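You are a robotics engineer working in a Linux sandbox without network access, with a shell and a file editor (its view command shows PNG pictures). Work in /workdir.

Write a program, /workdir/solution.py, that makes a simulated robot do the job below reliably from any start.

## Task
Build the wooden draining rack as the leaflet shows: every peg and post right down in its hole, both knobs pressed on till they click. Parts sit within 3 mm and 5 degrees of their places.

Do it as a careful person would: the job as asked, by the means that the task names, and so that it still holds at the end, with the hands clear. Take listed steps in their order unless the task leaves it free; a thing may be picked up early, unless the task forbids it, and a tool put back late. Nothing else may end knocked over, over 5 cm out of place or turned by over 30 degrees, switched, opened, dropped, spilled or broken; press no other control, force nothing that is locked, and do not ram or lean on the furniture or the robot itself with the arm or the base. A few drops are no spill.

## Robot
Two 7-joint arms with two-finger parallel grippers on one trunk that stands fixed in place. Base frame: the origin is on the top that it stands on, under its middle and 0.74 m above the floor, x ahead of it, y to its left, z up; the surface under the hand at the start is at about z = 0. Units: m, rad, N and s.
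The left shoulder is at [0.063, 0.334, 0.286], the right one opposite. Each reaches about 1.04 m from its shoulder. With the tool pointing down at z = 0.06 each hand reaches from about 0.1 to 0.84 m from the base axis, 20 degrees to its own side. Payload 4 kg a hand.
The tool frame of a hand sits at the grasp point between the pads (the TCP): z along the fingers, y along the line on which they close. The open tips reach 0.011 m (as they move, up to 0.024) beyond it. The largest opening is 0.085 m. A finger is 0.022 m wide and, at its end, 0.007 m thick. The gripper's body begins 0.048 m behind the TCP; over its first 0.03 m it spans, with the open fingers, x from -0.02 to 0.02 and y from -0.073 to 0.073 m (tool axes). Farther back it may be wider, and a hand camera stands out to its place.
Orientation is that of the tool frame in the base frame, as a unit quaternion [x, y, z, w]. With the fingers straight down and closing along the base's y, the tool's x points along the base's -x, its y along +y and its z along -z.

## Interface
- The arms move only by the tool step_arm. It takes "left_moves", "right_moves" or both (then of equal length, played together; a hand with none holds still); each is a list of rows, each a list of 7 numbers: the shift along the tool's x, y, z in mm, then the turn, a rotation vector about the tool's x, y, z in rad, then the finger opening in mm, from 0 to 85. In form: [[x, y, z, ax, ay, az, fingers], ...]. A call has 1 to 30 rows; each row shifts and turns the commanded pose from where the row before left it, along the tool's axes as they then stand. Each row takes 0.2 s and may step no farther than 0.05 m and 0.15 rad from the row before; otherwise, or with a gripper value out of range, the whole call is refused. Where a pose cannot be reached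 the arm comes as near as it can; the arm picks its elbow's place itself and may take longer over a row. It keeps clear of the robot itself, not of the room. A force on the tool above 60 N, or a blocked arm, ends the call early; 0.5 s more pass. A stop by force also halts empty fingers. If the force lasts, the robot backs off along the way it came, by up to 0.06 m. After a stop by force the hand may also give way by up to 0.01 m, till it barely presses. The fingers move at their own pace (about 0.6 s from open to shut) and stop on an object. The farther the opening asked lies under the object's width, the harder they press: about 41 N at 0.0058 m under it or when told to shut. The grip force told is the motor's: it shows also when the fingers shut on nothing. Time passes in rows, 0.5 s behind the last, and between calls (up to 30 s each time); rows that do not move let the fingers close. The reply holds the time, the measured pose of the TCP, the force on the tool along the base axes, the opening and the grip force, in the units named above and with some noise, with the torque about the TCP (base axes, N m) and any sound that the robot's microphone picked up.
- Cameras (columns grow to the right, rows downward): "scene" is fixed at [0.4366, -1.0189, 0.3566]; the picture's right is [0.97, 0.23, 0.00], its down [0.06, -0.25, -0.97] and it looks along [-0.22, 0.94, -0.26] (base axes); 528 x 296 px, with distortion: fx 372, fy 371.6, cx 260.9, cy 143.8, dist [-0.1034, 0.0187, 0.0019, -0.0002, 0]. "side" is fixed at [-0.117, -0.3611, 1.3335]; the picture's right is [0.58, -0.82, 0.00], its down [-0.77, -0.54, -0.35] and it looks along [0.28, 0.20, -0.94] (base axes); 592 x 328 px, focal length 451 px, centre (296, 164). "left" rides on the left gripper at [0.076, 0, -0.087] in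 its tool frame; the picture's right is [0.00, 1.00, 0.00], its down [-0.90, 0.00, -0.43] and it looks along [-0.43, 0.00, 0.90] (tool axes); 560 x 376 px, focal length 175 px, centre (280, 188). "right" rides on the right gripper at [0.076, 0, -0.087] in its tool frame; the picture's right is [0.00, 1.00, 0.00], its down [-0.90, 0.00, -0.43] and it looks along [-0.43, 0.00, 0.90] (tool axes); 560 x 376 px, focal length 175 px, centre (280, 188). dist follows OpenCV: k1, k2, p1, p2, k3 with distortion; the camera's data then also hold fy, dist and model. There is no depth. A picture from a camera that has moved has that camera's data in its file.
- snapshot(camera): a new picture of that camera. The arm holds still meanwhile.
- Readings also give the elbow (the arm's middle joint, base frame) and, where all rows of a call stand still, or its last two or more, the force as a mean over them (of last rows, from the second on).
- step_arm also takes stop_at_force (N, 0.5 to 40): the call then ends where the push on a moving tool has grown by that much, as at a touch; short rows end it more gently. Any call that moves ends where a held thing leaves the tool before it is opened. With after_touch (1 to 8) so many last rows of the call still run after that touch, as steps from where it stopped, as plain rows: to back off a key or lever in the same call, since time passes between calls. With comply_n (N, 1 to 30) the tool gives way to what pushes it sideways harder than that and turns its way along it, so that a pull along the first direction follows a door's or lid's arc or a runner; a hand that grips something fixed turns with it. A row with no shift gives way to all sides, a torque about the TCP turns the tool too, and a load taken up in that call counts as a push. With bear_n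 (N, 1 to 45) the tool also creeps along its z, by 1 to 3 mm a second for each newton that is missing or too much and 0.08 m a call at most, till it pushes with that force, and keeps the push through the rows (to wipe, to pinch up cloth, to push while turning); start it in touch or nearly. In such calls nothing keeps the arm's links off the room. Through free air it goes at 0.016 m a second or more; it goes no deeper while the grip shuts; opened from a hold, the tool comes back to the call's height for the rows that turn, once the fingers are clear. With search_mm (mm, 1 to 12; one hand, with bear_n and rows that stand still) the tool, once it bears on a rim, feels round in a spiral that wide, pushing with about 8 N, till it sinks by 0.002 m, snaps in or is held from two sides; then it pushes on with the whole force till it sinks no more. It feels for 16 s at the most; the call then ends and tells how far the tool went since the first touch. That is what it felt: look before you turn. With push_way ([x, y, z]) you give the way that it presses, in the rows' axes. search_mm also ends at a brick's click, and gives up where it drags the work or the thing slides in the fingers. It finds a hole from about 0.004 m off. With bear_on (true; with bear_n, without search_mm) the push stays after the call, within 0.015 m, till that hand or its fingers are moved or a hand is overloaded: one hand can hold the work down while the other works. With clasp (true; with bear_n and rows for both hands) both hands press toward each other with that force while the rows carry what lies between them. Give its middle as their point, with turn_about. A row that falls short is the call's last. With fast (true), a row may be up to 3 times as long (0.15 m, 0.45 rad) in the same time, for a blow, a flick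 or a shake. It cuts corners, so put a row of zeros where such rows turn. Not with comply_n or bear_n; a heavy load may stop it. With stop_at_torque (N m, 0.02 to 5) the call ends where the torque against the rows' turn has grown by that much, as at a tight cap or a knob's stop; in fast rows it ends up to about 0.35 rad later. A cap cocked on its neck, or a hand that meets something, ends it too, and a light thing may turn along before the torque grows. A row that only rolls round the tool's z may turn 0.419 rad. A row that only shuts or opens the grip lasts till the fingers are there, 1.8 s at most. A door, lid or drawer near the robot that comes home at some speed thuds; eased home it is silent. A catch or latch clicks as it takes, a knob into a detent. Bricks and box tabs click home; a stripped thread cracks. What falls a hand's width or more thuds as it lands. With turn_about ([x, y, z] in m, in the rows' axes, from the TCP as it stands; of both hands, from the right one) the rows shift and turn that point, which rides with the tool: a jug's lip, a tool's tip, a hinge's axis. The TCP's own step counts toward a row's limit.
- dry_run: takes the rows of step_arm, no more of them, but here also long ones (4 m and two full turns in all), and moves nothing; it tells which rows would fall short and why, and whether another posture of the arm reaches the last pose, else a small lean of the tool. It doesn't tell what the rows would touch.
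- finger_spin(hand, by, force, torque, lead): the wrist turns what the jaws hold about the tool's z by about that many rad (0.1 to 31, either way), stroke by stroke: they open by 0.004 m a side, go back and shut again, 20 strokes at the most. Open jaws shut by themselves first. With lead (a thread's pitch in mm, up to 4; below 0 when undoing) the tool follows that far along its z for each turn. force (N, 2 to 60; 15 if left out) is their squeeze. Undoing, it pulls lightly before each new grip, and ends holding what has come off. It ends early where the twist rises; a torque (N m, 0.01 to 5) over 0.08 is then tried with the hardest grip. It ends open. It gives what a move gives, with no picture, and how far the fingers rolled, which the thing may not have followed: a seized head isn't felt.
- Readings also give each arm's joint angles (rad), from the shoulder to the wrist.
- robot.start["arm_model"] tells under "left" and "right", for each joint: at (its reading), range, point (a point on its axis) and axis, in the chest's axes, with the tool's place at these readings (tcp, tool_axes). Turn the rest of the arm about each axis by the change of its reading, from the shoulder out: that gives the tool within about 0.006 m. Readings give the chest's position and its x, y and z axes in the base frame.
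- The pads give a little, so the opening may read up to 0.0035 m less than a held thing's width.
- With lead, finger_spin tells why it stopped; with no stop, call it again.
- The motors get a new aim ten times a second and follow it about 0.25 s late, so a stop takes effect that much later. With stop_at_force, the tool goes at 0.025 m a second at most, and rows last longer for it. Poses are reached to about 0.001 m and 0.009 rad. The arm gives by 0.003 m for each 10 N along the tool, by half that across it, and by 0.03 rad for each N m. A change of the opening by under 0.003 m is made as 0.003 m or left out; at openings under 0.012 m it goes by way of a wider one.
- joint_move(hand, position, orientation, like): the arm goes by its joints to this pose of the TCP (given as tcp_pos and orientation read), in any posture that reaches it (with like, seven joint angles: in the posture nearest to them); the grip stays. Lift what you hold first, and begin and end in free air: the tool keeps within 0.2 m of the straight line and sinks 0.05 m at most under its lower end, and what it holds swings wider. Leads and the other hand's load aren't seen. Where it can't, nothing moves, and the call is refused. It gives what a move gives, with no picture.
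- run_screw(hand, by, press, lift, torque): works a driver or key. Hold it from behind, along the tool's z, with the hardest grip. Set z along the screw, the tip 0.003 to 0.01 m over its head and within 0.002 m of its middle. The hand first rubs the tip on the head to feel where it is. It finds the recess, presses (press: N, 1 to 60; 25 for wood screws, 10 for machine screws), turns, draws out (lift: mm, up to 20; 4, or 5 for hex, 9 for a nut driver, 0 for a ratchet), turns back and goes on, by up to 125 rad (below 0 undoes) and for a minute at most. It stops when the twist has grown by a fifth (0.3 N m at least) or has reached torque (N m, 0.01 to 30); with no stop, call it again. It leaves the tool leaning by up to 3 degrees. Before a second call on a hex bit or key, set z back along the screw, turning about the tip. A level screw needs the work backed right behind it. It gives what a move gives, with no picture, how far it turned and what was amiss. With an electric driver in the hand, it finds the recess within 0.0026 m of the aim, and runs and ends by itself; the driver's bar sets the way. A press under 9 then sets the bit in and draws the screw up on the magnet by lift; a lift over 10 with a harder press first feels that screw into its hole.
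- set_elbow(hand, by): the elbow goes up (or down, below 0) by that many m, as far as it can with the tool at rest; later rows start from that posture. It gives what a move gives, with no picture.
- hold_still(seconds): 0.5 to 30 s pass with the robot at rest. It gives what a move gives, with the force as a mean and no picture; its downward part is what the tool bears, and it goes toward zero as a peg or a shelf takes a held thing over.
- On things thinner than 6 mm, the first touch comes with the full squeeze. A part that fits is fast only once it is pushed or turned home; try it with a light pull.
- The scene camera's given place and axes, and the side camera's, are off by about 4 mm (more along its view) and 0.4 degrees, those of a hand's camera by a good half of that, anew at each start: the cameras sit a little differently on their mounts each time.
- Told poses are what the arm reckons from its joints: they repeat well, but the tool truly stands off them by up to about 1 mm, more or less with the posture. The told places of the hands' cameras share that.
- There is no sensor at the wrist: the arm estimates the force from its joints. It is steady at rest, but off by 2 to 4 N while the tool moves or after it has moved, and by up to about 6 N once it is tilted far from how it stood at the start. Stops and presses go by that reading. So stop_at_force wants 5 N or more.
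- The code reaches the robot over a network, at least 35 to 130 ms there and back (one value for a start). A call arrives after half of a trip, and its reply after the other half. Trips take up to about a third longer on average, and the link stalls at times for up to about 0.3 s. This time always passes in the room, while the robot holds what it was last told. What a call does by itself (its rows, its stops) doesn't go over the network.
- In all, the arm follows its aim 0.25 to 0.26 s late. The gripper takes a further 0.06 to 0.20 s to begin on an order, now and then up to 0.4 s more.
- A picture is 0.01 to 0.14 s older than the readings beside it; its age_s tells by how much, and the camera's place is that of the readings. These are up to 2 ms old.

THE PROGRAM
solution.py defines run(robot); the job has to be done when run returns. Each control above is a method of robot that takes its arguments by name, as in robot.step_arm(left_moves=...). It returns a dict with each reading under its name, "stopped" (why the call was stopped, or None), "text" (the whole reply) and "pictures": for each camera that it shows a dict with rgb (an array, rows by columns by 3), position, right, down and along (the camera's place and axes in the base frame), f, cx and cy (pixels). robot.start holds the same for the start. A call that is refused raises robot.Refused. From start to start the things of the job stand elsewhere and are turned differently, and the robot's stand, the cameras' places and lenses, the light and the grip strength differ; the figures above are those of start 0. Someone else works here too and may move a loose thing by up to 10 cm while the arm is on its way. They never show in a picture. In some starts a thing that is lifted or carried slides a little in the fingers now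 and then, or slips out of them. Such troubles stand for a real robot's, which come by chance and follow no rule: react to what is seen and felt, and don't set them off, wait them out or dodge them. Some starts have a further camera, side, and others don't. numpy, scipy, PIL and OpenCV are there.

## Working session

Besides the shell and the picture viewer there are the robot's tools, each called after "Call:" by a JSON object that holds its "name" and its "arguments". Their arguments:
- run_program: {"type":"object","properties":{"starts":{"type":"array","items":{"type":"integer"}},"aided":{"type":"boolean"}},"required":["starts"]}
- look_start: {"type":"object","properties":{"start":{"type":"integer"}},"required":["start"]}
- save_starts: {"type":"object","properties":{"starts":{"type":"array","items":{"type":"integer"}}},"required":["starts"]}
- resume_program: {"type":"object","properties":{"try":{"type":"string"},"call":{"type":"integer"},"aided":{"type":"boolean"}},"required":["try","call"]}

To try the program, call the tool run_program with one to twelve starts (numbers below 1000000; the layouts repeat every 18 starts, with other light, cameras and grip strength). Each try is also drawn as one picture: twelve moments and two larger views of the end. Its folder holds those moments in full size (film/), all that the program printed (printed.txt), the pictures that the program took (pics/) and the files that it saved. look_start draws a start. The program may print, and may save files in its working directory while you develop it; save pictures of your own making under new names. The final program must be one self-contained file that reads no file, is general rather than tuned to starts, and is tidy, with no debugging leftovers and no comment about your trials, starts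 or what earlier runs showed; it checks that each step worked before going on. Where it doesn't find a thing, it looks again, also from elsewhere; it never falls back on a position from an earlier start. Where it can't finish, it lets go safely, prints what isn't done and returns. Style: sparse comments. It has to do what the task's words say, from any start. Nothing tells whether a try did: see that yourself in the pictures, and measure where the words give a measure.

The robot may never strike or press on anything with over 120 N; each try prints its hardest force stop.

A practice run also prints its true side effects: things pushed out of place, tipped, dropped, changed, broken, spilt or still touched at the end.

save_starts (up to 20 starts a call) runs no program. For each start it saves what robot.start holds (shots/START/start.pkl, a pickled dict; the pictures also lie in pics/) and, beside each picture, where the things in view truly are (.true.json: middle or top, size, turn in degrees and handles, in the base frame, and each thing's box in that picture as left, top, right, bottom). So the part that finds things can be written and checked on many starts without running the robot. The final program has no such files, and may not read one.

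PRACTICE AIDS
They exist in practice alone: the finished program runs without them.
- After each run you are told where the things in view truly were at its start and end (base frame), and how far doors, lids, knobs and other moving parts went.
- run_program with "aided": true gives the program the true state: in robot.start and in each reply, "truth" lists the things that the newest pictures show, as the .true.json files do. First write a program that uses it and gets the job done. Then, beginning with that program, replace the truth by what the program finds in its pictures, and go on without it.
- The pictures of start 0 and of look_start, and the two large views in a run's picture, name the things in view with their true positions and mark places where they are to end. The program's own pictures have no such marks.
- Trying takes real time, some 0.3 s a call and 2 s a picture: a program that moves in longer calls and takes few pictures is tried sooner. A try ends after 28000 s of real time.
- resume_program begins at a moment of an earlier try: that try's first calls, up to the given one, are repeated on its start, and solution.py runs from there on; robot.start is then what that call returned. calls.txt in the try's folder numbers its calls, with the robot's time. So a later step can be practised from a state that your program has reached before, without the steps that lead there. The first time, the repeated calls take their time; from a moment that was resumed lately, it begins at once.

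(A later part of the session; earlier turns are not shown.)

```bash
cd /workdir && cat src/e_move.py src/f_tidy.py
```

```text
# ---------------------------------------------------------------- getting about and looking round

OUTLOOKS = [[(0.30, 0.42, 0.36, 0, 0.15), (0.30, 0.15, 0.36, 0, 0.15),
             (0.30, 0.02, 0.36, -1.57, 0), (0.33, 0.22, 0.36, -2.9, 0)],
            [(0.22, 0.56, 0.36, 1.2, 0), (0.40, 0.30, 0.38, 0, 0), (0.24, 0.10, 0.34, -2.6, 0)]]


class Mover:
    """The two arms at the bench; one works while the other waits at the side."""

    def __init__(self, robot):
        self.arms = [Arm(robot, name) for name in ('right', 'left')]
        self.bench = Bench(self.arms)
        self.active = None

    def held(self):
        return [arm.load for arm in self.arms if arm.load]

    def way(self, arm, goal, opening=0.0, then=()):
        """A path to the goal that the arm can follow and go on from, or None. The other arm makes room."""
        if self.active not in (None, arm):
            self.park(self.active)
        arm.raise_elbow()
        relief, opening = self.bench.relief(arm.load), max(opening, arm.opening, arm.gap)
        paths = relief.routes(arm, arm.pose, goal, opening, arm.cargo())
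        return next((p for p in paths if arm.can(dense([*p, *then]))), None)

    def fly(self, arm, path, opening=None, watch=None, detours=2):
        """Follows the path; comes down gently, and only if the watched part is still in its place."""
        self.active = arm
        aloft = np.argmax(norm((path - path[-1]) * (1, 1, 0, 1, 1)) < 1e-6) + 1
        for leg in np.array_split(path[:aloft], aloft // 20 + 1):
            if not arm.follow(leg, opening):
                if arm.stopped:
                    raise Trouble('the %s arm met something' % arm.name)
                path = self.way(arm, path[-1]) if detours else None
                if path is None:
                    raise Shortfall('the %s arm fell short' % arm.name)
                return self.fly(arm, path, opening, watch, detours - 1)
            arm.raise_elbow()
        if watch:
            self.sight(arm, watch)
        if arm.tcp[2] > path[-1, 2] + 0.003:
            self.creep(arm, path[-1], 12)

    def creep(self, arm, pose, force=8):
        """Goes straight to the pose's place, which should be free."""
        if arm.shift(pose[:3] - arm.tcp, stop_at_force=force):
            raise Trouble('the %s hand met something' % arm.name)

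    def sight(self, arm, part):
        view = arm.look()
        if not self.bench.sight(view, part):
            raise Trouble('the %s is not where it was' % part.kind.name, part)
        return view

    def travel(self, arm, goal, opening=None):
        """Goes to the goal if it can, and tells whether it did."""
        path = self.way(arm, np.array(goal, float), opening or 0.0)
        with contextlib.suppress(Shortfall):
            if path is not None:
                self.fly(arm, path, opening)
                return True
        return False

    def park(self, arm):
        rest = np.r_[arm.shoulder[:2] + (0.12, 0.31 * arm.side), 0.40, 1.2 * arm.side, 0.0]
        self.active = arm
        if not self.travel(arm, rest):
            arm.follow([raised(arm.pose, max(0.38 - arm.tcp[2], 0))])
            if arm.tcp[2] < 0.27 or not arm.swing(rest):
                raise Trouble('the %s arm cannot get out of the way' % arm.name)
        self.active = None

    def stances(self, arm, relief, opening, offset, tilt, target, psi=None, count=2, cargo=NOTHING, mark=None):
        """The best few hand poses, unlike each other, that put a point of the tool frame at the target.

        The cargo, in the tool frame, needs room too; the mark should be in the camera's view.
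        """
        bearing, axes = arm.bearing(np.r_[target, 0, 0]), frame(0.0, tilt)
        psi = bearing + (np.arange(-3.1, 3.11, 0.1) if psi is None else wrap(np.asarray(psi) - bearing))
        poses = np.c_[np.tile(target, (len(psi), 1)), psi, np.full(len(psi), tilt)]
        poses[:, :3] = spread(-(axes @ offset)[None], poses)[:, 0]
        cost = (np.maximum(arm.strain(poses), arm.strain(raised(poses, 0.05))) + 0.1 * abs(psi - bearing)
                + relief.crowding(spread(np.vstack([relief.hand(opening, tilt), cargo @ axes.T]), poses))
                + 30 * (relief.overlap(arm.limbs(poses), 0.014) > 0))
        if mark is not None:
            line = mark + np.linspace(0.15, 1, 18)[:, None] * (spread((axes @ CAMERA)[None], poses) - mark)
            cost += 9 * (relief.overlap(line, 0.004) > 0)
        best = []
        while len(best) < count and cost.min() < 100:
            k = cost.argmin()
            best.append((cost[k], poses[k]))
            cost[abs(psi - psi[k]) < 0.8] = np.inf
        return best

    def circle(self, arm, point, aside, height):
        """Views of a point from three sides."""
        relief, opening = self.bench.relief(arm.load), None if arm.load else 0.085
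        bearing, views = arm.bearing(np.r_[point, 0, 0]), []
        for psi in bearing + np.array([2.0, 0.0, -2.0]) * np.copysign(1, arm.pose[3] - bearing):
            pose = np.r_[point[:2] + aside * heading(psi), height, psi, 0.0]
            pose[0] = max(pose[0], 0.22 if height > 0.2 else 0.1)
            out = arm.wrist(pose)[:2]
            pose[:2] += out / norm(out) * max(0.29 - norm(out), 0)
            hand = np.vstack([relief.hand(0.085, 0.0), arm.cargo() @ frame(0.0).T])
            pose = raised(pose, max(relief.overlap(spread(hand, pose[None]), 0.022)[0], 0))
            if self.travel(arm, pose, opening):
                views.append(arm.look().without(self.held(), 3))
        return views

    def peer(self, point, aside, height):
        """Such views, by the arm that is best placed for them and if need be by the other too."""
        views = []
        for arm in sorted(self.arms, key=lambda a: a.strain(np.r_[point[:2], height, a.bearing(np.r_[point, 0, 0]), 0])
                          + 4 * (a is not self.active) - 200 * bool(a.load)):
            if len(views) < 3 - bool(self.held()):
                views += self.circle(arm, point, aside, height)
        return views

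    def overlook(self, poses):
        """Each arm's views from these places, which are given for the left one."""
        views = {arm: [] for arm in self.arms}
        for arm in sorted(self.arms, key=lambda a: a is not self.active):
            for pose in poses:
                if self.travel(arm, np.multiply(pose, (1, arm.side, 1, arm.side, 1))):
                    views[arm].append(arm.look().without(self.held(), 3))
        return views

    def prepare(self):
        """Finds the parts, and the error of each hand's camera on its mount."""
        bench, views = self.bench, {arm: [] for arm in self.arms}
        for arm in self.arms:
            arm.follow([raised(arm.pose, max(0.38 - arm.tcp[2], 0))], 0.085)
        for arm in sorted(self.arms, key=lambda a: -a.side * a.tcp[1]):
            self.park(arm)
        for poses in OUTLOOKS:
            views = {arm: views[arm] + more for arm, more in self.overlook(poses).items()}
            every = sum(views.values(), [])
            missed = bench.find_all(every, [])
            if not missed:
                break
        else:
            raise Trouble('cannot find the ' + ' and the '.join(p.kind.name for p in missed))
        bench.map_clutter(every)
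        for arm in self.arms[::-1]:
            close = self.circle(arm, bench.base.origin, 0.0, 0.22)
            arm.mount, pose, error = calibrate(close, bench.base.pose, arm.mount)
            note('cal', arm.name, arm.mount * 1000, pose, error)
            bench.base.put(pose)
            views[arm] += close
            for view in views[arm]:
                view.remount(arm.mount)
        bench.find_all(every, [])
        bench.map_clutter(sum(views.values(), []))

    def seek(self, part, doubted, seats):
        """Finds a part that may have been moved or have fallen: from near its last place, then from elsewhere."""
        bench, known = self.bench, self.bench.others(part, *doubted)
        loose = [p for p in known if p not in (bench.base, bench.holder)]
        if part not in bench.base.riders + bench.holder.riders:
            part.origin = part.origin - UP * (part.at(part.kind.corners)[:, 2].min())
        last, checked, best = part.middle, [], (0.0, None)
        views = self.peer(last, 0.06, 0.27)
        for poses, reach in zip([[], *OUTLOOKS], (0.35, 0.6, 1.0)):
            views += sum(self.overlook(poses).values(), [])
            if part in (bench.base, bench.holder):
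                if bench.stayed(views, part) or bench.find(views, part, [p for p in known if p not in part.riders]):
                    return
                continue
            leads = bench.hunt(views, part.kind, loose, last, reach, seats)
            for score, pose in sorted(leads, key=lambda lead: -lead[0] / (1 + 3 * norm(lead[1][:3] - last)))[:3]:
                if score > 0.02 and all(norm(pose[:3] - place) > 0.03 for place in checked):
                    checked.append(pose[:3])
                    part.lay(pose)
                    views += self.peer(pose[:3], 0.04, part.top + 0.05)
                    close = bench.hunt(bench.nearest(views, pose[:3])[:6], part.kind, loose, pose[:3], 0.07, seats)
                    best = max([best] + close, key=lambda lead: lead[0])
                    if best[0] > 0.065:
                        return part.lay(best[1])
        if best[0] < 0.04:
            raise Lost('cannot find the %s' % part.kind.name)
        part.lay(best[1])


# ---------------------------------------------------------------- putting right what has fallen

def settings(kind, corners, up):
    """How a part, given in the tool frame, can be set on the table: quarter turns from upright, tilt, TCP height."""
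    for quarters in {BAR: (0,), PEG: (0, 2, 1, -1)}.get(kind, (0, 1, -1)):
        tilt = wrap(np.arctan2(-up[0], -up[2]) + quarters * np.pi / 2)
        height = -(corners @ frame(0.0, tilt)[2]).min()
        if -1.1 < tilt < 0.85 and height > gripper_depth(kind.width, tilt):
            yield quarters, tilt, height


def way_out(nooks, sky, pose, opening, cargo):
    """A pose open to the sky that a straight, clear move from this one leads to, or None."""
    axes, back = frame(0.0, pose[4]), -pointing(pose[3], pose[4])
    hand = nooks.hand(opening, pose[4])
    for way in (UP, back, lift(back, 0.05)):
        for distance in np.arange(0.012, 0.17, 0.012):
            out = pose + [*(distance * way / norm(way)), 0, 0]
            points = spread(np.vstack([hand, cargo @ axes.T]) if distance > 0.02 else hand, out[None])
            if nooks.overlap(points, 0.002)[0] > 0:
                break
            if distance > 0.02 and sky.overlap(points, 0.004)[0] < 0:
                return out


class Tidier(Mover):
    def grip(self, arm, part, opening):
        """Shuts the fingers on the part, which they draw into their middle."""
        arm.grip(0.0)
        if abs(arm.gap - part.kind.width + 0.001) > 0.003:
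            arm.grip(opening)
            raise Trouble('the %s is not between the fingers' % part.kind.name, part)
        for stand in (self.bench.base, self.bench.holder):
            stand.riders = [p for p in stand.riders if p is not part]
        part.origin = part.origin - arm.axes[:, 1] * (arm.axes[:, 1] @ (part.middle - arm.tcp))
        arm.carry(part)

    def holds(self, part):
        """Clear grasps of a part that lies anyhow, after which it can be set down; the best come first."""
        kind, options = part.kind, []
        yaw = np.arctan2(-part.axes[0, 1], part.axes[1, 1])
        psi = yaw + (np.arange(24) * np.pi / 12 if part.lean < 0.05 and kind is not BAR else np.array([0, np.pi]))
        points = [(u, 0, kind.grip) for u in (0, -0.06, 0.06, -0.12, 0.12)] if kind is BAR else \
            [(0, 0, z) for z in {KNOB: [0.013], POT: [0.075, 0.048]}.get(kind, [kind.grip, 0.048, 0.011, min(kind.height, SHOULDER) - 0.005])]
        pinch = kind.pinch if kind in (KNOB, POT, BAR) else 0.016
        for rank, point in enumerate(part.at(points)):
            level = self.bench.level(point)
            nooks = self.bench.nooks(part, level)
            for tilt in np.arange(-1.05, 0.61, 0.15):
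                rise = level + 0.001 + gripper_depth(kind.width, tilt) - pinch * np.cos(tilt) - point[2]
                if rise > 0.008:
                    continue
                for arm, opening in itertools.product(self.arms, (kind.opening, kind.width + 0.008)):
                    for cost, pose in self.stances(arm, nooks, opening, pinch * UP, tilt, point + max(rise, 0) * UP, psi, 3):
                        corners, cloud = ((part.at(p) - pose[:3]) @ frame(*pose[3:]) for p in (kind.corners, kind.cloud))
                        ways = [q % 2 for q, _, _ in settings(kind, corners, part.axes[:, 2] @ frame(*pose[3:]))]
                        palm = cloud[:, 2] < np.where(abs(cloud[:, 0]) < 0.026, -0.044, -0.075)
                        if cost < 30 and ways and not palm.any():
                            cost += 9 * min(ways) + 0.3 * rank + abs(tilt) + 200 * (kind.opening - opening)
                            options.append((cost + (arm is not self.active), arm, opening, pose, nooks))
        return sorted(options, key=lambda o: o[0])

    def take(self, part):
        """Picks up a part that lies anyhow, and returns the arm, or None if no hand gets at it."""
        sky, refusals = self.bench.relief(part), 0
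        for cost, arm, opening, pose, nooks in self.holds(part)[:80]:
            out = way_out(nooks, sky, pose, opening, (part.at(part.kind.probes) - pose[:3]) @ frame(*pose[3:]))
            if out is None or refusals > 12:
                continue
            note('take', part.kind.name, cost, arm.name, opening, pose, out)
            path = self.way(arm, out, opening, [pose])
            refusals += path is None
            if path is not None:
                self.fly(arm, path, opening)
                if arm.shift(pose[:3] - arm.tcp, 0.01, stop_at_force=8) and norm(arm.tcp - pose[:3]) > 0.004:
                    arm.shift(out[:3] - arm.tcp)
                    raise Trouble('the hand met something on its way to the %s' % part.kind.name, part)
                self.grip(arm, part, opening)
                arm.shift(0.002 * UP)
                arm.shift(out[:3] + 0.002 * UP - arm.tcp, 0.01, stop_at_force=20)
                return arm

    def set_down(self, arm):
        """Sets the held part on a free spot: upright if its grip allows, else laid so that it can be stood up next."""
        part, relief, options = arm.load, self.bench.relief(arm.load), []
        kind, corners = part.kind, part.kind.corners @ arm.hold[1].T + arm.hold[0]
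        middle = arm.hold[1] @ kind.middle + arm.hold[0]
        for (quarters, tilt, height), (room, xy) in itertools.product(settings(kind, corners, arm.hold[1][:, 2]),
                                                                      self.bench.free_spots(part)):
            target, headings = lift(xy, height + middle @ frame(0.0, tilt)[2]), [(0.0, None)]
            if quarters % 2:
                nexts = self.stances(arm, relief, kind.opening, 0.016 * UP, -0.9, target + 0.005 * UP)
                headings = [(12 + cost, [pose[3] + np.pi * (quarters > 0)]) for cost, pose in nexts]
            for extra, psi in headings:
                options += [(cost + extra - 60 * room, pose) for cost, pose in
                            self.stances(arm, relief, kind.loose, middle, tilt, target, psi, 2, arm.cargo()) if cost < 30]
        for cost, pose in sorted(options, key=lambda o: o[0])[:20]:
            note('set', kind.name, cost, pose)
            path = self.way(arm, raised(pose, 0.015), then=[pose])
            if path is not None:
                self.fly(arm, path)
                return self.let_go(arm)
        raise Trouble('there is no place to set the %s down' % kind.name)

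    def let_go(self, arm):
        """Lowers the held part till something bears it, and lets go."""
        part = arm.load
        arm.shift(-(part.at(part.kind.corners)[:, 2].min() + 0.006) * UP, 0.002, stop_at_force=6)
        arm.carry(None)
        arm.grip(part.kind.loose)
        arm.shift(max(part.top + 0.04 - arm.tcp[2], 0.02) * UP, 0.015)

    def shoves(self, part, level, nooks):
        """Pushes that bring the part into the open, as start and stroke of the fingertips; the best come first."""
        spine, cloud, room = part.at(part.kind.probes), part.at(part.kind.cloud), self.bench.room(part, level)
        yaw = np.arctan2(*(spine[-1] - spine[0])[1::-1])
        on_edge, options = part.kind is BAR and part.lean > 1, []
        for way in lift(heading(yaw + np.pi / 4 * np.array([2, 6] if on_edge else [0, 4, 2, 6, 1, 3, 5, 7])), 0.0):
            across = np.cross(UP, way)
            behind = ((cloud - part.middle) @ way)[abs((cloud - part.middle) @ across) < 0.015].min() - 0.019
            for stroke in (0.03,) if on_edge else (0.03, 0.06, 0.1, 0.15):
                if nooks.overlap(np.vstack([spine + s * way for s in np.arange(0.012, stroke + 0.01, 0.006)]), 0.002) > 0:
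                    break
                gain = min(room[FINE.index(spine + stroke * way)].max(), 0.05) - 0.1 * stroke - 1e-5 * len(options)
                for aside in (0.0, -0.006, 0.006):
                    start = lift(part.middle + behind * way + aside * across, level + (0.018 if on_edge else 0.002))
                    options.append((gain, start, (stroke + 0.01) * way))
        return [o[1:] for o in sorted(options, key=lambda o: -o[0])]

    def shove(self, part):
        level = self.bench.level(part.middle)
        nooks, sky = self.bench.nooks(part, level), self.bench.relief(part)
        for start, stroke in self.shoves(part, level, nooks):
            psi, options = np.arctan2(stroke[1], stroke[0]) + np.arange(8) * np.pi / 4, []
            for arm, tilt in itertools.product(self.arms, (0.0, 0.3, -0.3, 0.6, -0.6, -0.9)):
                tip = finger_reach(0.0) * UP
                point = start + (gripper_depth(0.0, tilt) - tip[2] * np.cos(tilt)) * UP
                options += [(cost + 2 * abs(tilt) + (arm is not self.active), arm, pose)
                            for cost, pose in self.stances(arm, nooks, 0.0, tip, tilt, point, psi, 4) if cost < 30]
            for cost, arm, pose in sorted(options, key=lambda o: o[0]):
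                lane = pose + np.linspace(0, 1, 12)[:, None] * np.r_[stroke, 0, 0]
                if nooks.overlap(spread(nooks.hand(0.0, pose[4]), lane), 0.002).max() > 0:
                    continue
                out = way_out(nooks, sky, pose, 0.0, NOTHING)
                path = None if out is None else self.way(arm, out, then=[pose, lane[-1]])
                if path is not None:
                    note('shove', part.kind.name, cost, arm.name, pose, stroke)
                    self.fly(arm, path, 0.0)
                    arm.shift(pose[:3] - arm.tcp, 0.01, stop_at_force=8)
                    if norm(arm.tcp - pose[:3]) < 0.004:
                        arm.shift(stroke, 0.01, stop_at_force=10)
                        part.origin = part.origin + lift(arm.tcp - pose[:3], 0.0)
                        arm.shift(pose[:3] + 0.002 * UP - arm.tcp, 0.01, stop_at_force=12)
                    arm.shift(out[:3] - arm.tcp, 0.01, stop_at_force=12)
                    return
        raise Lost('no hand gets at the %s' % part.kind.name)

    def tidy(self, part):
        """One step toward having the part stand free on the table. Returns the part that it moved."""
        bench = self.bench
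        spine = part.at(part.kind.probes)
        near = {p: norm(spine[:, :2] - p.origin[:2]).min() - part.kind.width / 2 for p in bench.rods
                if p.kind is PEG and p is not part and p.lean < 0.05}
        blockers = sorted([p for p in near if near[p] < 0.05], key=near.get)
        if any(p in bench.base.riders for p in blockers):
            blockers = [p for p in bench.base.riders if p.kind is PEG][-1:]
        for thing in [part] + blockers:
            arm = self.take(thing)
            if arm:
                self.set_down(arm)
                return thing
        self.shove(part)
        return part
```

```bash
cd /workdir && cat src/g_job.py dbg.py x3.py
```

```text
# ---------------------------------------------------------------- the job

TILTS = {PEG: (0.15, 0.3, 0.0, 0.45, -0.15, 0.6), POST: (0.0, 0.15, 0.3, -0.15, 0.45),
         KNOB: (0.0, 0.15, -0.15, 0.3, -0.3, 0.45, -0.45, 0.6, -0.6, 0.7, -0.7),
         POT: (0.0, 0.15, -0.15, 0.3, -0.3, 0.45, 0.6), BAR: (-0.3, -0.45)}
POKES = [(0, 0)] * 2 + [r * heading(a + 580 * r) for r in (0.0018, 0.0036) for a in (0, 2.1, 4.2)]


def foot_in_hand(kind, tilt, along):
    """Where a part's foot lies in the tool frame when it is held upright, this far along from its middle."""
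    low = (finger_reach(kind.width) - kind.pinch) * np.cos(tilt) + 0.011 * abs(np.sin(tilt))
    return kind.pinch * UP - np.array([along, 0, max(kind.grip, low + 0.003)]) @ frame(0.0, tilt)


def over_rim(foot):
    return lift(foot, max(foot[2], BASE[2]) + HOVER)


@dataclasses.dataclass
class Grasp:
    cost: float
    arm: Arm
    opening: float
    pick: np.ndarray
    put: np.ndarray


class Job(Tidier):
    def __init__(self, robot):
        super().__init__(robot)
        knob_level = RAIL_LEVEL + RAIL[2]
        self.steps = ([(POST, self.plug, lift(hole, HOLE_FLOOR)) for hole in POST_HOLES]
                      + [(BAR, self.fit_rail, lift(np.mean(POST_HOLES, 0), RAIL_LEVEL))]
                      + [(KNOB, self.fit_knob, lift(hole, knob_level)) for hole in POST_HOLES]
                      + [(PEG, self.plug, lift(hole, HOLE_FLOOR)) for hole in PEG_HOLES]
                      + [(POT, self.plug, lift(POT_HOLE, HOLE_FLOOR))])
        self.doubted, self.bound = [], None

    # ---- picking up

    def grasps(self, part, seat):
        """Ways to bring the part's foot to the seat."""
        kind, relief, options = part.kind, self.bench.relief(part), []
        for arm, (rank, tilt), along in itertools.product(self.arms, enumerate(TILTS[kind]),
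                                                          (0.012, 0.045) if kind is BAR else (0.0,)):
            offset = foot_in_hand(kind, tilt, along)
            puts = self.stances(arm, relief, kind.loose, offset, tilt, seat, self.headings(part, self.bench.base),
                                mark=over_rim(seat))
            for opening in (kind.opening, kind.width + 0.008):
                picks = self.stances(arm, relief, opening, offset, tilt, part.origin, self.headings(part, part),
                                     mark=over_rim(part.origin))
                extra = 0.35 * rank + 0.7 * (arm is not self.active) + 60 * along + 300 * (kind.opening - opening)
                options += [Grasp(a + b + extra, arm, opening, pick, put) for a, pick in picks for b, put in puts if a < 30]
        return options

    def headings(self, part, stand):
        return stand.pose[2] + np.array([0, np.pi]) if part.kind is BAR else None

    def hover(self, part, pose):
        return raised(pose, part.top + 0.047 - pose[2])

    def approach(self, part, seat):
        """A grasp with which an arm can take the part to the seat, and the path to above the part."""
        options, relief = self.grasps(part, seat), self.bench.relief(part)
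        for _ in range(min(len(options), 30)):
            options.sort(key=lambda o: o.cost)
            grasp = options.pop(0)
            arm, pick, put = grasp.arm, grasp.pick, grasp.put
            note('plan', part.kind.name, grasp.cost, arm.name, grasp.opening, pick, put)
            path = self.way(arm, self.hover(part, pick), grasp.opening, [pick])
            if path is not None:
                cargo = (part.at(part.kind.cloud) - pick[:3]) @ frame(*pick[3:])
                for onward in relief.routes(arm, pick, raised(put, 0.04), part.kind.width, cargo)[:3]:
                    if arm.can(dense([*path, pick, *onward, put])):
                        return grasp, path
            for other in options:
                unlike = norm(other.pick - pick if path is None else other.put - put)
                other.cost += 3 * (other.arm is arm and unlike < 0.35)
        return None, None

    def pick(self, part, seat):
        """Picks up an upright part so that it can go to the seat, and tells whether a hand could."""
        grasp, path = self.approach(part, seat)
        if grasp is None:
            return False
        arm, pick, before = grasp.arm, grasp.pick, part.pose
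        stand = self.bench.holder if part in self.bench.holder.riders else None if part in self.bench.rods else part
        self.fly(arm, path, grasp.opening, stand)
        if stand:
            self.sight(arm, stand)
        swing = wrap(part.pose[2] - before[2])
        pick = np.r_[part.origin[:2] + turn(pick[:2] - before[:2], swing), pick[2], pick[3] + swing, pick[4]]
        arm.follow([np.r_[pick[:2], arm.tcp[2], pick[3:]]])
        if arm.shift(pick[:3] - arm.tcp, stop_at_force=8):
            raise Trouble('the hand met something on its way to the %s' % part.kind.name, stand or part, part)
        self.grip(arm, part, grasp.opening)
        arm.shift(0.025 * UP, 0.01)
        return True

    # ---- putting in

    def deliver(self, arm, spot, height):
        """Carries the held part upright to a height over a spot given in the base's frame."""
        part, base = arm.load, self.bench.base
        offset, up = arm.hold[0], arm.hold[1][:, 2]
        for _, put in self.stances(arm, self.bench.relief(part), part.kind.loose, offset, np.arctan2(-up[0], -up[2]),
                                   base.at(spot), self.headings(part, base), 5, mark=over_rim(base.at(spot))):
            path = self.way(arm, raised(put, height - spot[2]), then=[put])
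            if path is not None:
                return self.fly(arm, path, watch=base)
        raise Trouble('the %s cannot be brought to its place' % part.kind.name, part)

    def nudge(self, arm, target):
        """Brings the foot of the held part to the target, and tells whether it met something on the way."""
        for _ in range(5):
            miss = target - arm.load.origin
            if norm(miss[:2]) < 0.0005 and abs(miss[2]) < 0.002:
                break
            if arm.shift(miss * (1, 1, abs(miss[2]) > 0.002), stop_at_force=8):
                return True
        return False

    def gauge(self, arm, view, *reaches):
        """Corrects where the held part's foot is; a long part is taken to have swung about the pinch."""
        part = arm.load
        near = norm((view.pos - part.origin)[:2])
        view = view.close_up() if part.kind is KNOB else view.without(
            [p for p in self.bench.base.riders if p.kind is BAR or norm((view.pos - p.origin)[:2]) < near])
        for reach in reaches:
            move, agree = trace(view, part, reach, high=0.025)
            note('   gauge', move * 1000, agree)
            if agree > 0.5:
                if part.kind is not KNOB:
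                    swing = np.cross(UP, -move) @ arm.axes[:, 1] / (arm.tcp - part.origin)[2]
                    part.axes = Rotation.from_rotvec(swing * arm.axes[:, 1]).as_matrix() @ part.axes
                part.origin = part.origin + move
                arm.carry(part)
                return

    def lower(self, arm, depth, force, pace=0.004):
        """Lowers the held part's foot to the depth, and tells whether it met something before."""
        return arm.shift((depth - arm.load.origin[2]) * UP, pace, stop_at_force=force)

    def touched(self, arm, level):
        """The held part's foot has met a face at this level, which shows how low it hangs."""
        arm.load.origin = lift(arm.load.origin, level - 0.0005)
        arm.carry(arm.load)

    def release(self, arm, spot):
        """Lets go of the part at its spot on the base, and tells how far above that it seemed to be."""
        part, base = arm.load, self.bench.base
        excess = part.origin[2] - spot[2]
        note('RESULT', part.kind.name, (part.origin - base.at(spot)) * 1000)
        arm.carry(None)
        part.origin, part.axes = base.at(spot), base.axes
        base.riders.append(part)
        arm.grip(part.kind.loose)
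        arm.shift((self.hover(part, arm.pose) - arm.pose)[:3])
        return excess

    def tamp(self, part, force):
        """Presses on a fitted part's top with shut fingers, and tells how much too high that stands."""
        relief, tip = self.bench.relief(part), finger_reach(0.0) * UP
        top = np.array([0, -0.026 * (part.kind is POT), part.kind.height])
        options = [(cost + 20 * abs(tilt) + (arm is not self.active), arm, pose)
                   for arm, tilt in itertools.product(self.arms, (0.0, 0.15, -0.15, 0.3))
                   for cost, pose in self.stances(arm, relief, 0.0, tip, tilt, part.at(top))]
        for _, arm, pose in sorted(options, key=lambda o: o[0]):
            path = self.way(arm, raised(pose, 0.03), then=[pose])
            if path is not None:
                break
        else:
            raise Trouble('no hand can press on the %s' % part.kind.name)
        self.fly(arm, path, 0.0, self.bench.base)
        self.sight(arm, self.bench.base)
        arm.shift(part.at(top) + 0.01 * UP - arm.tcp - arm.axes @ tip, stop_at_force=8)
        if arm.shift((part.top - 0.01 - (arm.tcp + arm.axes @ tip)[2]) * UP, 0.003, stop_at_force=8):
            arm.press(force, 6)
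        excess = (arm.tcp + arm.axes @ tip)[2] - part.top
        note('RESULT tamp', part.kind.name, excess * 1000, 'snap' in arm.heard)
        arm.shift(0.03 * UP)
        return excess

    def enter(self, arm, spot, offset):
        """One try at getting the held part's foot into its hole."""
        part, base, rim = arm.load, self.bench.base, BASE[2]
        self.gauge(arm, self.sight(arm, base), 0.006)
        if self.nudge(arm, base.at(lift(spot, rim + HOVER))):
            self.touched(arm, rim)
            self.nudge(arm, lift(part.origin, rim + HOVER))
        self.gauge(arm, arm.look(), 0.006, 0.015)
        if part.lean > 0.04:
            return False
        self.nudge(arm, base.at(lift(spot[:2] + offset, rim + 0.004)))
        if self.lower(arm, rim - 0.006, 7, 0.002) and part.origin[2] > rim - 0.0015:
            self.touched(arm, rim)
        else:
            self.lower(arm, spot[2] - 0.006, 14)
        note('   lowered', offset, (part.origin - base.at(spot)) * 1000)
        return part.origin[2] < rim - 0.007

    def plug(self, arm, spot):
        part = arm.load
        self.deliver(arm, spot, BASE[2] + SIGHT)
        for offset in POKES:
            if self.enter(arm, spot, offset):
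                break
            arm.shift((BASE[2] + SIGHT - part.origin[2]) * UP, 0.015)
            if part.lean > 0.04:
                self.deliver(arm, spot, BASE[2] + SIGHT)
        else:
            raise Trouble('the %s does not go into its hole' % part.kind.name, part)
        arm.press(20)
        excess = self.release(arm, spot)
        self.sight(arm, self.bench.base)
        if abs(excess) > 0.003 and abs(self.tamp(part, 12 if part.kind is POT else 25)) > 0.003:
            self.bench.base.riders.remove(part)
            raise Trouble('the %s is not right down in its hole' % part.kind.name, part)

    def fit_rail(self, arm, spot):
        rail, base = arm.load, self.bench.base
        top = HOLE_FLOOR + POST.height
        self.deliver(arm, spot, top + 0.02)
        for attempt in range(3):
            self.nudge(arm, base.at(lift(spot, top + HOVER) + (0, 0.035, 0)))
            view = self.sight(arm, self.bench.base)
            pose, agree = Shape(RAIL, RAIL_BORES, 0.6, rail.origin[2]).fit(view, rail.pose, 0.005, 0.024)
            note('   rail', (pose - rail.pose) * 1000, agree)
            if agree > 0.4:
                rail.put(pose)
                arm.carry(rail)
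            for _ in range(3):
                swing = wrap(2 * (base.pose[2] - rail.pose[2])) / 2
                if abs(swing) > 0.0015:
                    arm.follow([arm.pose + [0, 0, 0, swing, 0]])
            self.nudge(arm, base.at(lift(spot, top + 0.004)))
            self.lower(arm, spot[2] - 0.012, 12)
            note('   lowered', attempt, (rail.origin - base.at(spot)) * 1000)
            if rail.origin[2] > spot[2] + 0.008:
                arm.press(12, search_mm=4)
            if abs(rail.origin[2] - spot[2]) < 0.008:
                break
            arm.shift((top + HOVER - rail.origin[2]) * UP, 0.01)
        else:
            raise Trouble('the rail does not go onto the posts', rail)
        arm.press(15)
        self.release(arm, spot)
        self.sight(arm, self.bench.base)

    def fit_knob(self, arm, spot):
        knob, top = arm.load, HOLE_FLOOR + POST.height
        self.deliver(arm, spot, top + 0.018)
        for each in self.arms:
            each.heard = ''
        for attempt in range(3):
            self.gauge(arm, self.sight(arm, self.bench.base), 0.005, 0.012)
            self.nudge(arm, self.bench.base.at(lift(spot, top + 0.003)))
            self.lower(arm, spot[2] - 0.008, 10)
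            note('   lowered', attempt, (knob.origin - self.bench.base.at(spot)) * 1000)
            if knob.origin[2] > top - 0.004:
                arm.press(12, search_mm=3)
            if knob.origin[2] < top - 0.004:
                break
            arm.shift((top + 0.018 - knob.origin[2]) * UP)
        else:
            raise Trouble('the knob does not go onto its post', knob)
        arm.press(30, 6)
        self.release(arm, spot)
        self.sight(arm, self.bench.base)
        for force in (38, 45):
            if not any('snap' in a.heard for a in self.arms):
                self.tamp(knob, force)
        if not any('snap' in a.heard for a in self.arms):
            self.bench.base.riders.remove(knob)
            raise Trouble('the knob does not click', knob)

    # ---- the order of work

    def to_do(self):
        base = self.bench.base
        return [s for s in self.steps if not any(norm(p.origin - base.at(s[2])) < 0.005 for p in base.riders)]

    def clear_up_doubt(self, part):
        """Looks for the part afresh; one that is in a hand is set down first."""
        bench = self.bench
        for arm in self.arms:
            if arm.load is part:
                self.set_down(arm)
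        stand = next((s for s in (bench.base, bench.holder) if part in s.riders), None)
        before = part.origin, part.axes
        seats = [bench.base.at(spot) for kind, _, spot in self.to_do()[:1] if kind is part.kind]
        self.seek(part, self.doubted, seats + [part.origin] * bool(stand))
        if stand and norm(part.origin - before[0]) < 0.004 and part.lean < 0.05:
            part.origin, part.axes = before
        elif stand:
            stand.riders.remove(part)
        bench.confirmed.append(part)

    def survey(self):
        """Checks from above where the loose parts are."""
        views = sum(self.overlook(OUTLOOKS[0]).values(), [])
        self.doubted += self.bench.find_all(views, self.held() + self.bench.astray()) + self.bench.astray()
        self.doubted = [p for p in self.doubted if p not in self.held()]

    def advance(self, kind, method, spot):
        """Fits the next part, or does one thing toward that."""
        bench = self.bench
        spare = [p for p in bench.others(*bench.base.riders) if p.kind is kind]
        part = (self.held() + bench.astray() + sorted(spare, key=lambda p: p in bench.holder.riders))[0]
        if part in self.held() and (part.kind is not kind or part is not self.bound):
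            self.doubted.append(part)
        elif part in self.held() or part.kind is kind and part.lean < 0.05 and self.pick(part, bench.base.at(spot)):
            self.bound = part
            method(next(arm for arm in self.arms if arm.load), spot)
            bench.confirmed = []
        else:
            self.bound = None
            self.doubted.append(self.tidy(part))

    def inspect(self):
        bench = self.bench
        views = self.peer(bench.base.origin, 0.08, 0.27)
        bench.stayed(views, bench.base)
        self.doubted += [p for p in bench.base.riders if p not in bench.confirmed and not bench.shows(views, p)]
        return not self.doubted

    def build(self):
        self.prepare()
        setbacks, shaken = 0, False
        for _ in range(80):
            waiting = len(self.to_do())
            try:
                if shaken:
                    self.survey()
                    self.inspect()
                    shaken = False
                while self.doubted:
                    self.clear_up_doubt(self.doubted[0])
                    self.doubted = [p for p in self.doubted if p is not self.doubted[0]]
                if self.to_do():
                    self.advance(*self.to_do()[0])
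                elif self.inspect():
                    return
            except Trouble as trouble:
                print('Looking again:', trouble)
                note('TROUBLE', trouble)
                setbacks += 1
                if setbacks > 9:
                    break
                self.doubted += trouble.parts
                shaken = not trouble.parts or setbacks % 2 == 0
            if len(self.to_do()) < waiting:
                setbacks = 0
        raise Lost('too much went wrong')

    def withdraw(self):
        for arm in self.arms:
            if arm.load:
                with contextlib.suppress(Trouble):
                    self.set_down(arm)
            if arm.load:
                self.let_go(arm)
        if self.active:
            self.park(self.active)


def run(robot):
    job = Job(robot)
    try:
        job.build()
    except (Lost, Trouble, robot.Refused) as reason:
        left = [kind.name for kind, _, _ in job.to_do()]
        print('Not done (%s). Still to fit: %s.' % (reason, ', '.join(left) or 'nothing, but the last check is missing'))
    with contextlib.suppress(Trouble, robot.Refused):
        job.withdraw()

np.set_printoptions(suppress=True,linewidth=250,precision=3)
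import os,time
LOG=open('log.txt','w') if not globals().get('OFFLINE') else None
def _f(x):
    if isinstance(x,(float,np.floating)): return '%.3f'%x
    if isinstance(x,(tuple,list)): return '('+' '.join(_f(y) for y in x)+')'
    if isinstance(x,np.ndarray) and x.ndim==1: return '['+' '.join(('%.1f' if abs(x).max()>4 else '%.3f')%y for y in x)+']'
    return str(x)
NCALL=[0]
def note(*a):
    s=' '.join(_f(x) for x in a)
    if LOG: LOG.write(s+'\n'); LOG.flush()
    elif globals().get('VERBOSE'): print(s)
def note_move(arm,r,rows,how):
    ex=[l[:150] for l in r['text'].split('\n') if not l.startswith(('hardest','left_','right_','chest','clock','truth','left joints','right joints','stopped'))]
    note('     ',arm.name[0],'t%.0f'%r['clock'],len(rows),arm.tcp*1000,'%.3f %.3f'%tuple(arm.pose[3:]),'F%.0f,%.0f,%.0f'%tuple(arm.force),'e%.0f/%.0f'%(arm.elbow_height*1000,((arm.shoulder+arm.elbow(arm.pose))[2]-arm.elbow_height)*1000),'g%.1f'%(arm.gap*1000),
         ('foot '+_f(arm.load.origin*1000)) if arm.load else '',{k[:6]:v for k,v in how.items() if k!='push_way'} or '',('STOP '+r['stopped'].split(':',1)[-1][:50]) if r['stopped'] else '',ex or '')
_look=Arm.look
def _look2(self):
    v=_look(self); NCALL[0]+=1; v.n=NCALL[0]
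    note('    look#%d'%NCALL[0],self.name[0])
    if LOG and 'JOB' in globals():
        import pickle
        B=JOB[0].bench
        with open('state.pkl','ab') as f: pickle.dump(dict(n=NCALL[0],arm=self.name,gap=self.gap,mount=self.mount,load=B.parts.index(self.load) if self.load else None,parts=[(p.origin,p.axes) for p in B.parts]),f)
    return v
Arm.look=_look2
_init=Job.__init__
def _init2(self,robot):
    _init(self,robot); globals()['JOB']=[self]
Job.__init__=_init2

# practice only: opens the fingers during chosen carries
def _inject(robot):
    seed=int(abs(robot.start['left_tcp_pos'][0])*1e4+abs(robot.start['right_tcp_pos'][1])*1e4)+SALT; rng=np.random.default_rng(seed)
    todo={i for i in range(14) if rng.random()<RATE[min(i,5) if i<13 else 6]}
    note('PLANNED DROPS',sorted(todo))
    deliver,follow=Job.deliver,Arm.follow; armed=[False]
    def deliver2(self,arm,spot,height):
        i=[k for k,s in enumerate(self.steps) if s[2] is spot][0]
        armed[0]=i in todo; todo.discard(i)
        try: return deliver(self,arm,spot,height)
        finally: armed[0]=False
    def follow2(arm,path,opening=None,**how):
        if not(armed[0] and arm.load): return follow(arm,path,opening,**how)
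        armed[0]=False; part=arm.load; path=dense([arm.pose,*path]); k=int(len(path)*rng.random()**0.7)
        if k>3: follow(arm,path[:k-3])
        rest=dense([arm.pose,*path[max(k-3,0):k+2]]); rows=arm.rows(rest,0.0)
        for r in rows[-3:]: r[6]=part.kind.width*1000+12
        arm.opening=part.kind.width+0.012
        arm.send(rows,rest[-1,3]); arm.load=None
        note('DROP',part.kind.name,k,len(path),part.origin)
        arm.unwind(robot.hold_still(seconds=3))
        raise Trouble('the %s was dropped on purpose'%part.kind.name,part)
    Job.deliver,Arm.follow=deliver2,follow2
    seek=Mover.seek; snap=robot.snapshot; T=[]
    class R:
        def __getattr__(s,k): return getattr(robot,k)
        def snapshot(s,**k):
            r=snap(**k); T.extend(r.get('truth') or []); return r
    def seek2(self,part,*a):
        T.clear(); n0=NCALL[0]
        try: seek(self,part,*a)
        finally:
            name={PEG:'plate peg',POST:'rail post',KNOB:'rail knob',POT:'cutlery pot',BAR:'cloth rail'}.get(part.kind)
            known=np.array([p.middle for p in self.bench.parts if p is not part])
            c=[t for t in T if t['name']==name and norm(known-t['centre']).min()>0.008]; t=c[-1] if c else None
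            b=self.bench.base.pose
            note('SOUGHT',part.kind.name,'looks %d-%d'%(n0+1,NCALL[0]),'uv',turn(part.middle[:2]-b[:2],-b[2]),'z',part.middle[2],'lean %.0f'%np.degrees(part.lean),t and ('true',t['tilt'],'err',((part.middle-t['centre'])*1000).round().tolist()))
            if t:
                import json
                open('drops.jsonl','a').write(json.dumps(dict(part=self.bench.parts.index(part),at=list(part.middle),looks=list(range(n0+1,NCALL[0]+1)),truth=t))+'\n')
    Mover.seek=seek2
    return R()
_run=run
def run(robot):
    _run(_inject(robot))
    note('END',[k.name for k,_,_ in JOB[0].to_do()])
SALT=1; RATE=(0.4,0.4,0.4,0.5,0.5,0.3,0.5)
```

```bash
cd /workdir && cat rep.py t16.py t17.py t21.py ed.py; grep -n "def unlike_table" -A12 src_old_ctx4/d_afallen.py | head -30
```

```text
from dev import *
import dev
def states(d):
    S=[];f=open(d+'/state.pkl','rb')
    try:
        while 1: S.append(pickle.load(f))
    except EOFError: pass
    fs=sorted((x for x in glob.glob(d+'/pics/*.png') if not x.split('/')[-1].startswith('000')),key=lambda x:int(x.split('/')[-1].split('_')[0]))
    return {s['n']:dict(s,f=fs[s['n']-1]) for s in S}
def scene(s):
    B=Bench([Arm(fake(),n) for n in ('left','right')]); c=load(s['f'])
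    for p,(o,a) in zip(B.parts,s['parts']): p.origin,p.axes=o.copy(),a.copy()
    B.holder.riders=[p for p in B.rods if abs(p.origin[2]-0.008)<1e-6]
    v=View(c,s['gap'],s['mount']); v.rgb=c['rgb']
    return B,v,(B.parts[s['load']] if s['load'] is not None else None)
def zoom(v,centre,w,h,K,parts=(),pts=None,label=''):
    x0,y0=int(np.clip(centre[0]-w/2,0,560-w)),int(np.clip(centre[1]-h/2,0,376-h))
    im=cv2.resize(v.rgb[y0:y0+h,x0:x0+w,::-1],None,fx=K,fy=K,interpolation=cv2.INTER_CUBIC)
    def dr(U,col):
        for u in U: cv2.circle(im,tuple(np.round((u-[x0,y0]+0.5)*K-0.5).astype(int)),0 if K<4 else 1,col,-1)
    for p in parts:
        for s in p.solids(): dr(outline(v,s)[0][::2],(0,255,0))
    if pts is not None: dr(v.project(pts),(0,0,255))
    cv2.putText(im,str(label),(2,12),0,0.45,(0,255,255),1)
    return im
def job_at(run,n):
    """A Job as it stood at look n (arm poses not restored)."""
    d=glob.glob('runs/'+run.replace('_','_start'))[0]; S=states(d)
    J=Job(fake()); B=J.bench
    def setp(s):
        for p,(o,a) in zip(B.parts,s['parts']): p.origin,p.axes=o.copy(),a.copy()
    setp(S[15]); mounts={S[k]['arm']:S[k]['mount'] for k in sorted(S)}
    first=[View(load(S[k]['f']),S[k]['gap'],mounts[S[k]['arm']]) for k in range(1,15)]
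    B.find_table(first[:8]); B.map_clutter(first)
    if hasattr(B,'remember'): B.remember(first)
    setp(S[n])
    B.holder.riders=[p for p in B.rods if abs(p.origin[2]-0.008)<1e-6]
    B.base.riders=[p for p in B.parts[2:] if any(norm(p.origin-B.base.at(s[2]))<0.0015 for s in J.steps)]
    return J,S
def view_of(s):
    c=load(s['f']); v=View(c,s['gap'],s['mount']); v.rgb=c['rgb']; return v
def topmap(B,*skip,K=1):
    h=B.heights(*skip)[1]; im=cv2.applyColorMap(np.uint8(np.clip(h*850,0,255)),cv2.COLORMAP_JET); im[(h==0)]=255; im[(h==0)&~B.table[FINE_IN_COARSE]]=160
    return np.ascontiguousarray(im[::-1,::-1])
def mp(xy): i,j=FINE.index(xy); return (int(FINE.shape[1]-1-j),int(FINE.shape[0]-1-i))
if __name__=='__main__':
    out=[]
    for a in sys.argv[1:]:
        d,ns=a.split(':'); d=glob.glob('runs/'+d.replace('_','_start'))[0]; S=states(d)
        for n in ns.split(','):
            B,v,p=scene(S[int(n)])
            out.append(zoom(v,(280,200),90,150,3,[p] if p else [],BASE_SHAPE.points(v,B.base.pose)[0],a.split(':')[0]+':'+n))
    mos(out,'viz/a.png',6,1)
from drops import *
sel=sys.argv[2:]; out=[]; prev={}; cur=None
for c in cases('runs/'+sys.argv[1]+'_*'):
    if c['d']!=cur: cur=c['d']; prev={}
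    if not c['truth']: continue
    if sel and not any(c['name'][4:].split('.')[0]==s.split('.')[0] for s in sel): continue
    old=c['d'][5:8] in('016','017')
    views=[scene(s)[1] for s in c['S']]; B=scene(c['S'][0])[0]; part=B.parts[c['part']]; kind=part.kind
    B.table=(COARSE.xy[...,0]>-0.05)&(COARSE.xy[...,0]<0.54)&(abs(COARSE.xy[...,1])<0.6); B.clutter*=0
    for i,(o,a) in prev.items(): B.parts[i].origin,B.parts[i].axes=o,a
    known=[p for p in B.parts[2:] if p is not part and p.origin[0]>-0.9]
    T=np.array(c['truth']['centre']); t0=time.time()
    R=B.hunt(views if old else views[:3],kind,known,np.array(c['at']) if old else T,0.35,[]); t1=time.time()
    C=B.hunt(B.nearest(views,T)[:6],kind,known,T,0.07,[])
    if not R or not C: print(c['name'],'none'); continue
    s,p=C[0]; A=attitude(*p[3:]); lean=np.degrees(np.arccos(np.clip(A[2,2],-1,1)))
    rank=[i for i,r in enumerate(R) if norm(r[1][:3]-T)<0.04]; far=[r[0] for r in R if norm(r[1][:3]-T)>0.04]
    err=(p[:3]-T)*1000; tl=c['truth']['tilt']; dl=min(abs(lean-tl),abs(180-lean-tl)) if kind in (PEG,BAR) else abs(lean-tl)
    bad=norm(err)>4 or dl>6
    if bad or rank[:1]!=[0] or s<0.09 or not os.environ.get('Q'): print(c['name'],kind.name,'rank',rank[:1],'%.2f'%(R[rank[0]][0] if rank else 0),'far %.2f close %.2f'%(far[0] if far else 0,s),err.round(0),'lean %.0f/%d'%(lean,tl),'z',T[2],'%.0fs'%(t1-t0),'BAD' if bad else '',flush=True)
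    part.lay(p)
    if old: prev[c['part']]=(part.origin,part.axes)
    if c['name'][4:] in sel:
        for v in B.nearest(views,T)[:6]:
            cl=Clues(v,kind,B.base,B.holder,known+B.trunk); w=100 if kind is not BAR else 200
            out.append(zoom(v,v.project(T),w,w,240/w,[part],label=c['name']))
            v.rgb=np.clip(128+250*cl.layers[...,:3]*(1,1,0.4),0,255).astype(np.uint8); out.append(zoom(v,v.project(T),w,w,240/w))
if out: mos(out,'viz/a.png',6,1)
from rep import *
out=[]
for a in sys.argv[2:]:
    run,ns=a.split(':'); S=states(glob.glob('runs/'+run.replace('_','_start'))[0])
    for n in ns.split(','):
        B,v,_=scene(S[int(n)]); kind=globals()[sys.argv[1]]
        cl=Clues(v,kind,B.base,B.holder,[p for p in B.parts[2:] if p.origin[0]>-0.9 and any(abs(p.origin[2]-z)<1e-6 for z in (0.008,0.01,0.145,0.159)) or p.kind is not kind]+B.trunk)
        out.append(zoom(v,(280,150),400,300,1,label=a))
        v.rgb=np.repeat(np.clip(128+250*cl.layers[...,:1],0,255).astype(np.uint8),3,2); out.append(zoom(v,(280,150),400,300,1))
mos(out,'viz/a.png',4,1)
import pickle,numpy as np,cv2
from scipy.optimize import minimize
D=pickle.load(open('/tmp/rods.pkl','rb'))
up=np.vstack([d[2] for d in D if d[1]<0.6]); ly=np.vstack([d[2] for d in D if d[1]>=0.6]); near=np.vstack([d[3] for d in D]); far=np.vstack([d[4] for d in D])
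N=np.vstack([near,far]); dark=N[N[:,0]<-0.1]; pale=N[N[:,0]>0.05]
for name,F in (('plain',lambda l,r,y:[y,r]),('|y|',lambda l,r,y:[y,r,abs(y)]),('|l|',lambda l,r,y:[y,r,abs(l)]),('|y|,l',lambda l,r,y:[y,r,abs(y),l]),('y+,l+',lambda l,r,y:[y,r,np.maximum(y,0),np.maximum(l,0)]),('all',lambda l,r,y:[y,r,abs(y),l,abs(l),abs(r)])):
    f=lambda X:np.c_[np.stack(F(*X[:,:3].T),1)*30,np.ones(len(X))]
    U,L,NN,K,P=map(f,(up,ly,N[::3],dark,pale))
    def loss(w): return sum(np.logaddexp(0,-np.clip(X@w,-4,9)).mean() for X in (U,L))/2+sum(k*np.logaddexp(0,np.clip(X@w,-9,4)).mean() for k,X in ((3,NN),(0.5,K),(0.5,P)))
    w0=np.zeros(U.shape[1]); w0[:2]=4,-7; w0[-1]=-4
    r=minimize(loss,w0,method='BFGS'); w=r.x
    print(name,'%.3f'%r.fun,(w[:-1]/w[0]).round(2),'thr %.3f'%(-w[-1]/w[0]/30),[round((X@w>0).mean(),3) for X in (U,L,NN,K,P)])
def sub(f,a,b):
    s=open(f).read(); assert a in s,(f,a); open(f,'w').write(s.replace(a,b))
def cut(f,a,b,new):
    s=open(f).read(); i=s.index(a); j=s.index(b,i) if b else len(s); open(f,'w').write(s[:i]+new+s[j:])
G,V,A,B,E=['src/'+x for x in ('a_geom.py','b_vision.py','c_arm.py','d_bench.py','e_move.py')]
F,T,J=['src/'+x for x in ('d_afallen.py','f_tidy.py','g_job.py')]
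```

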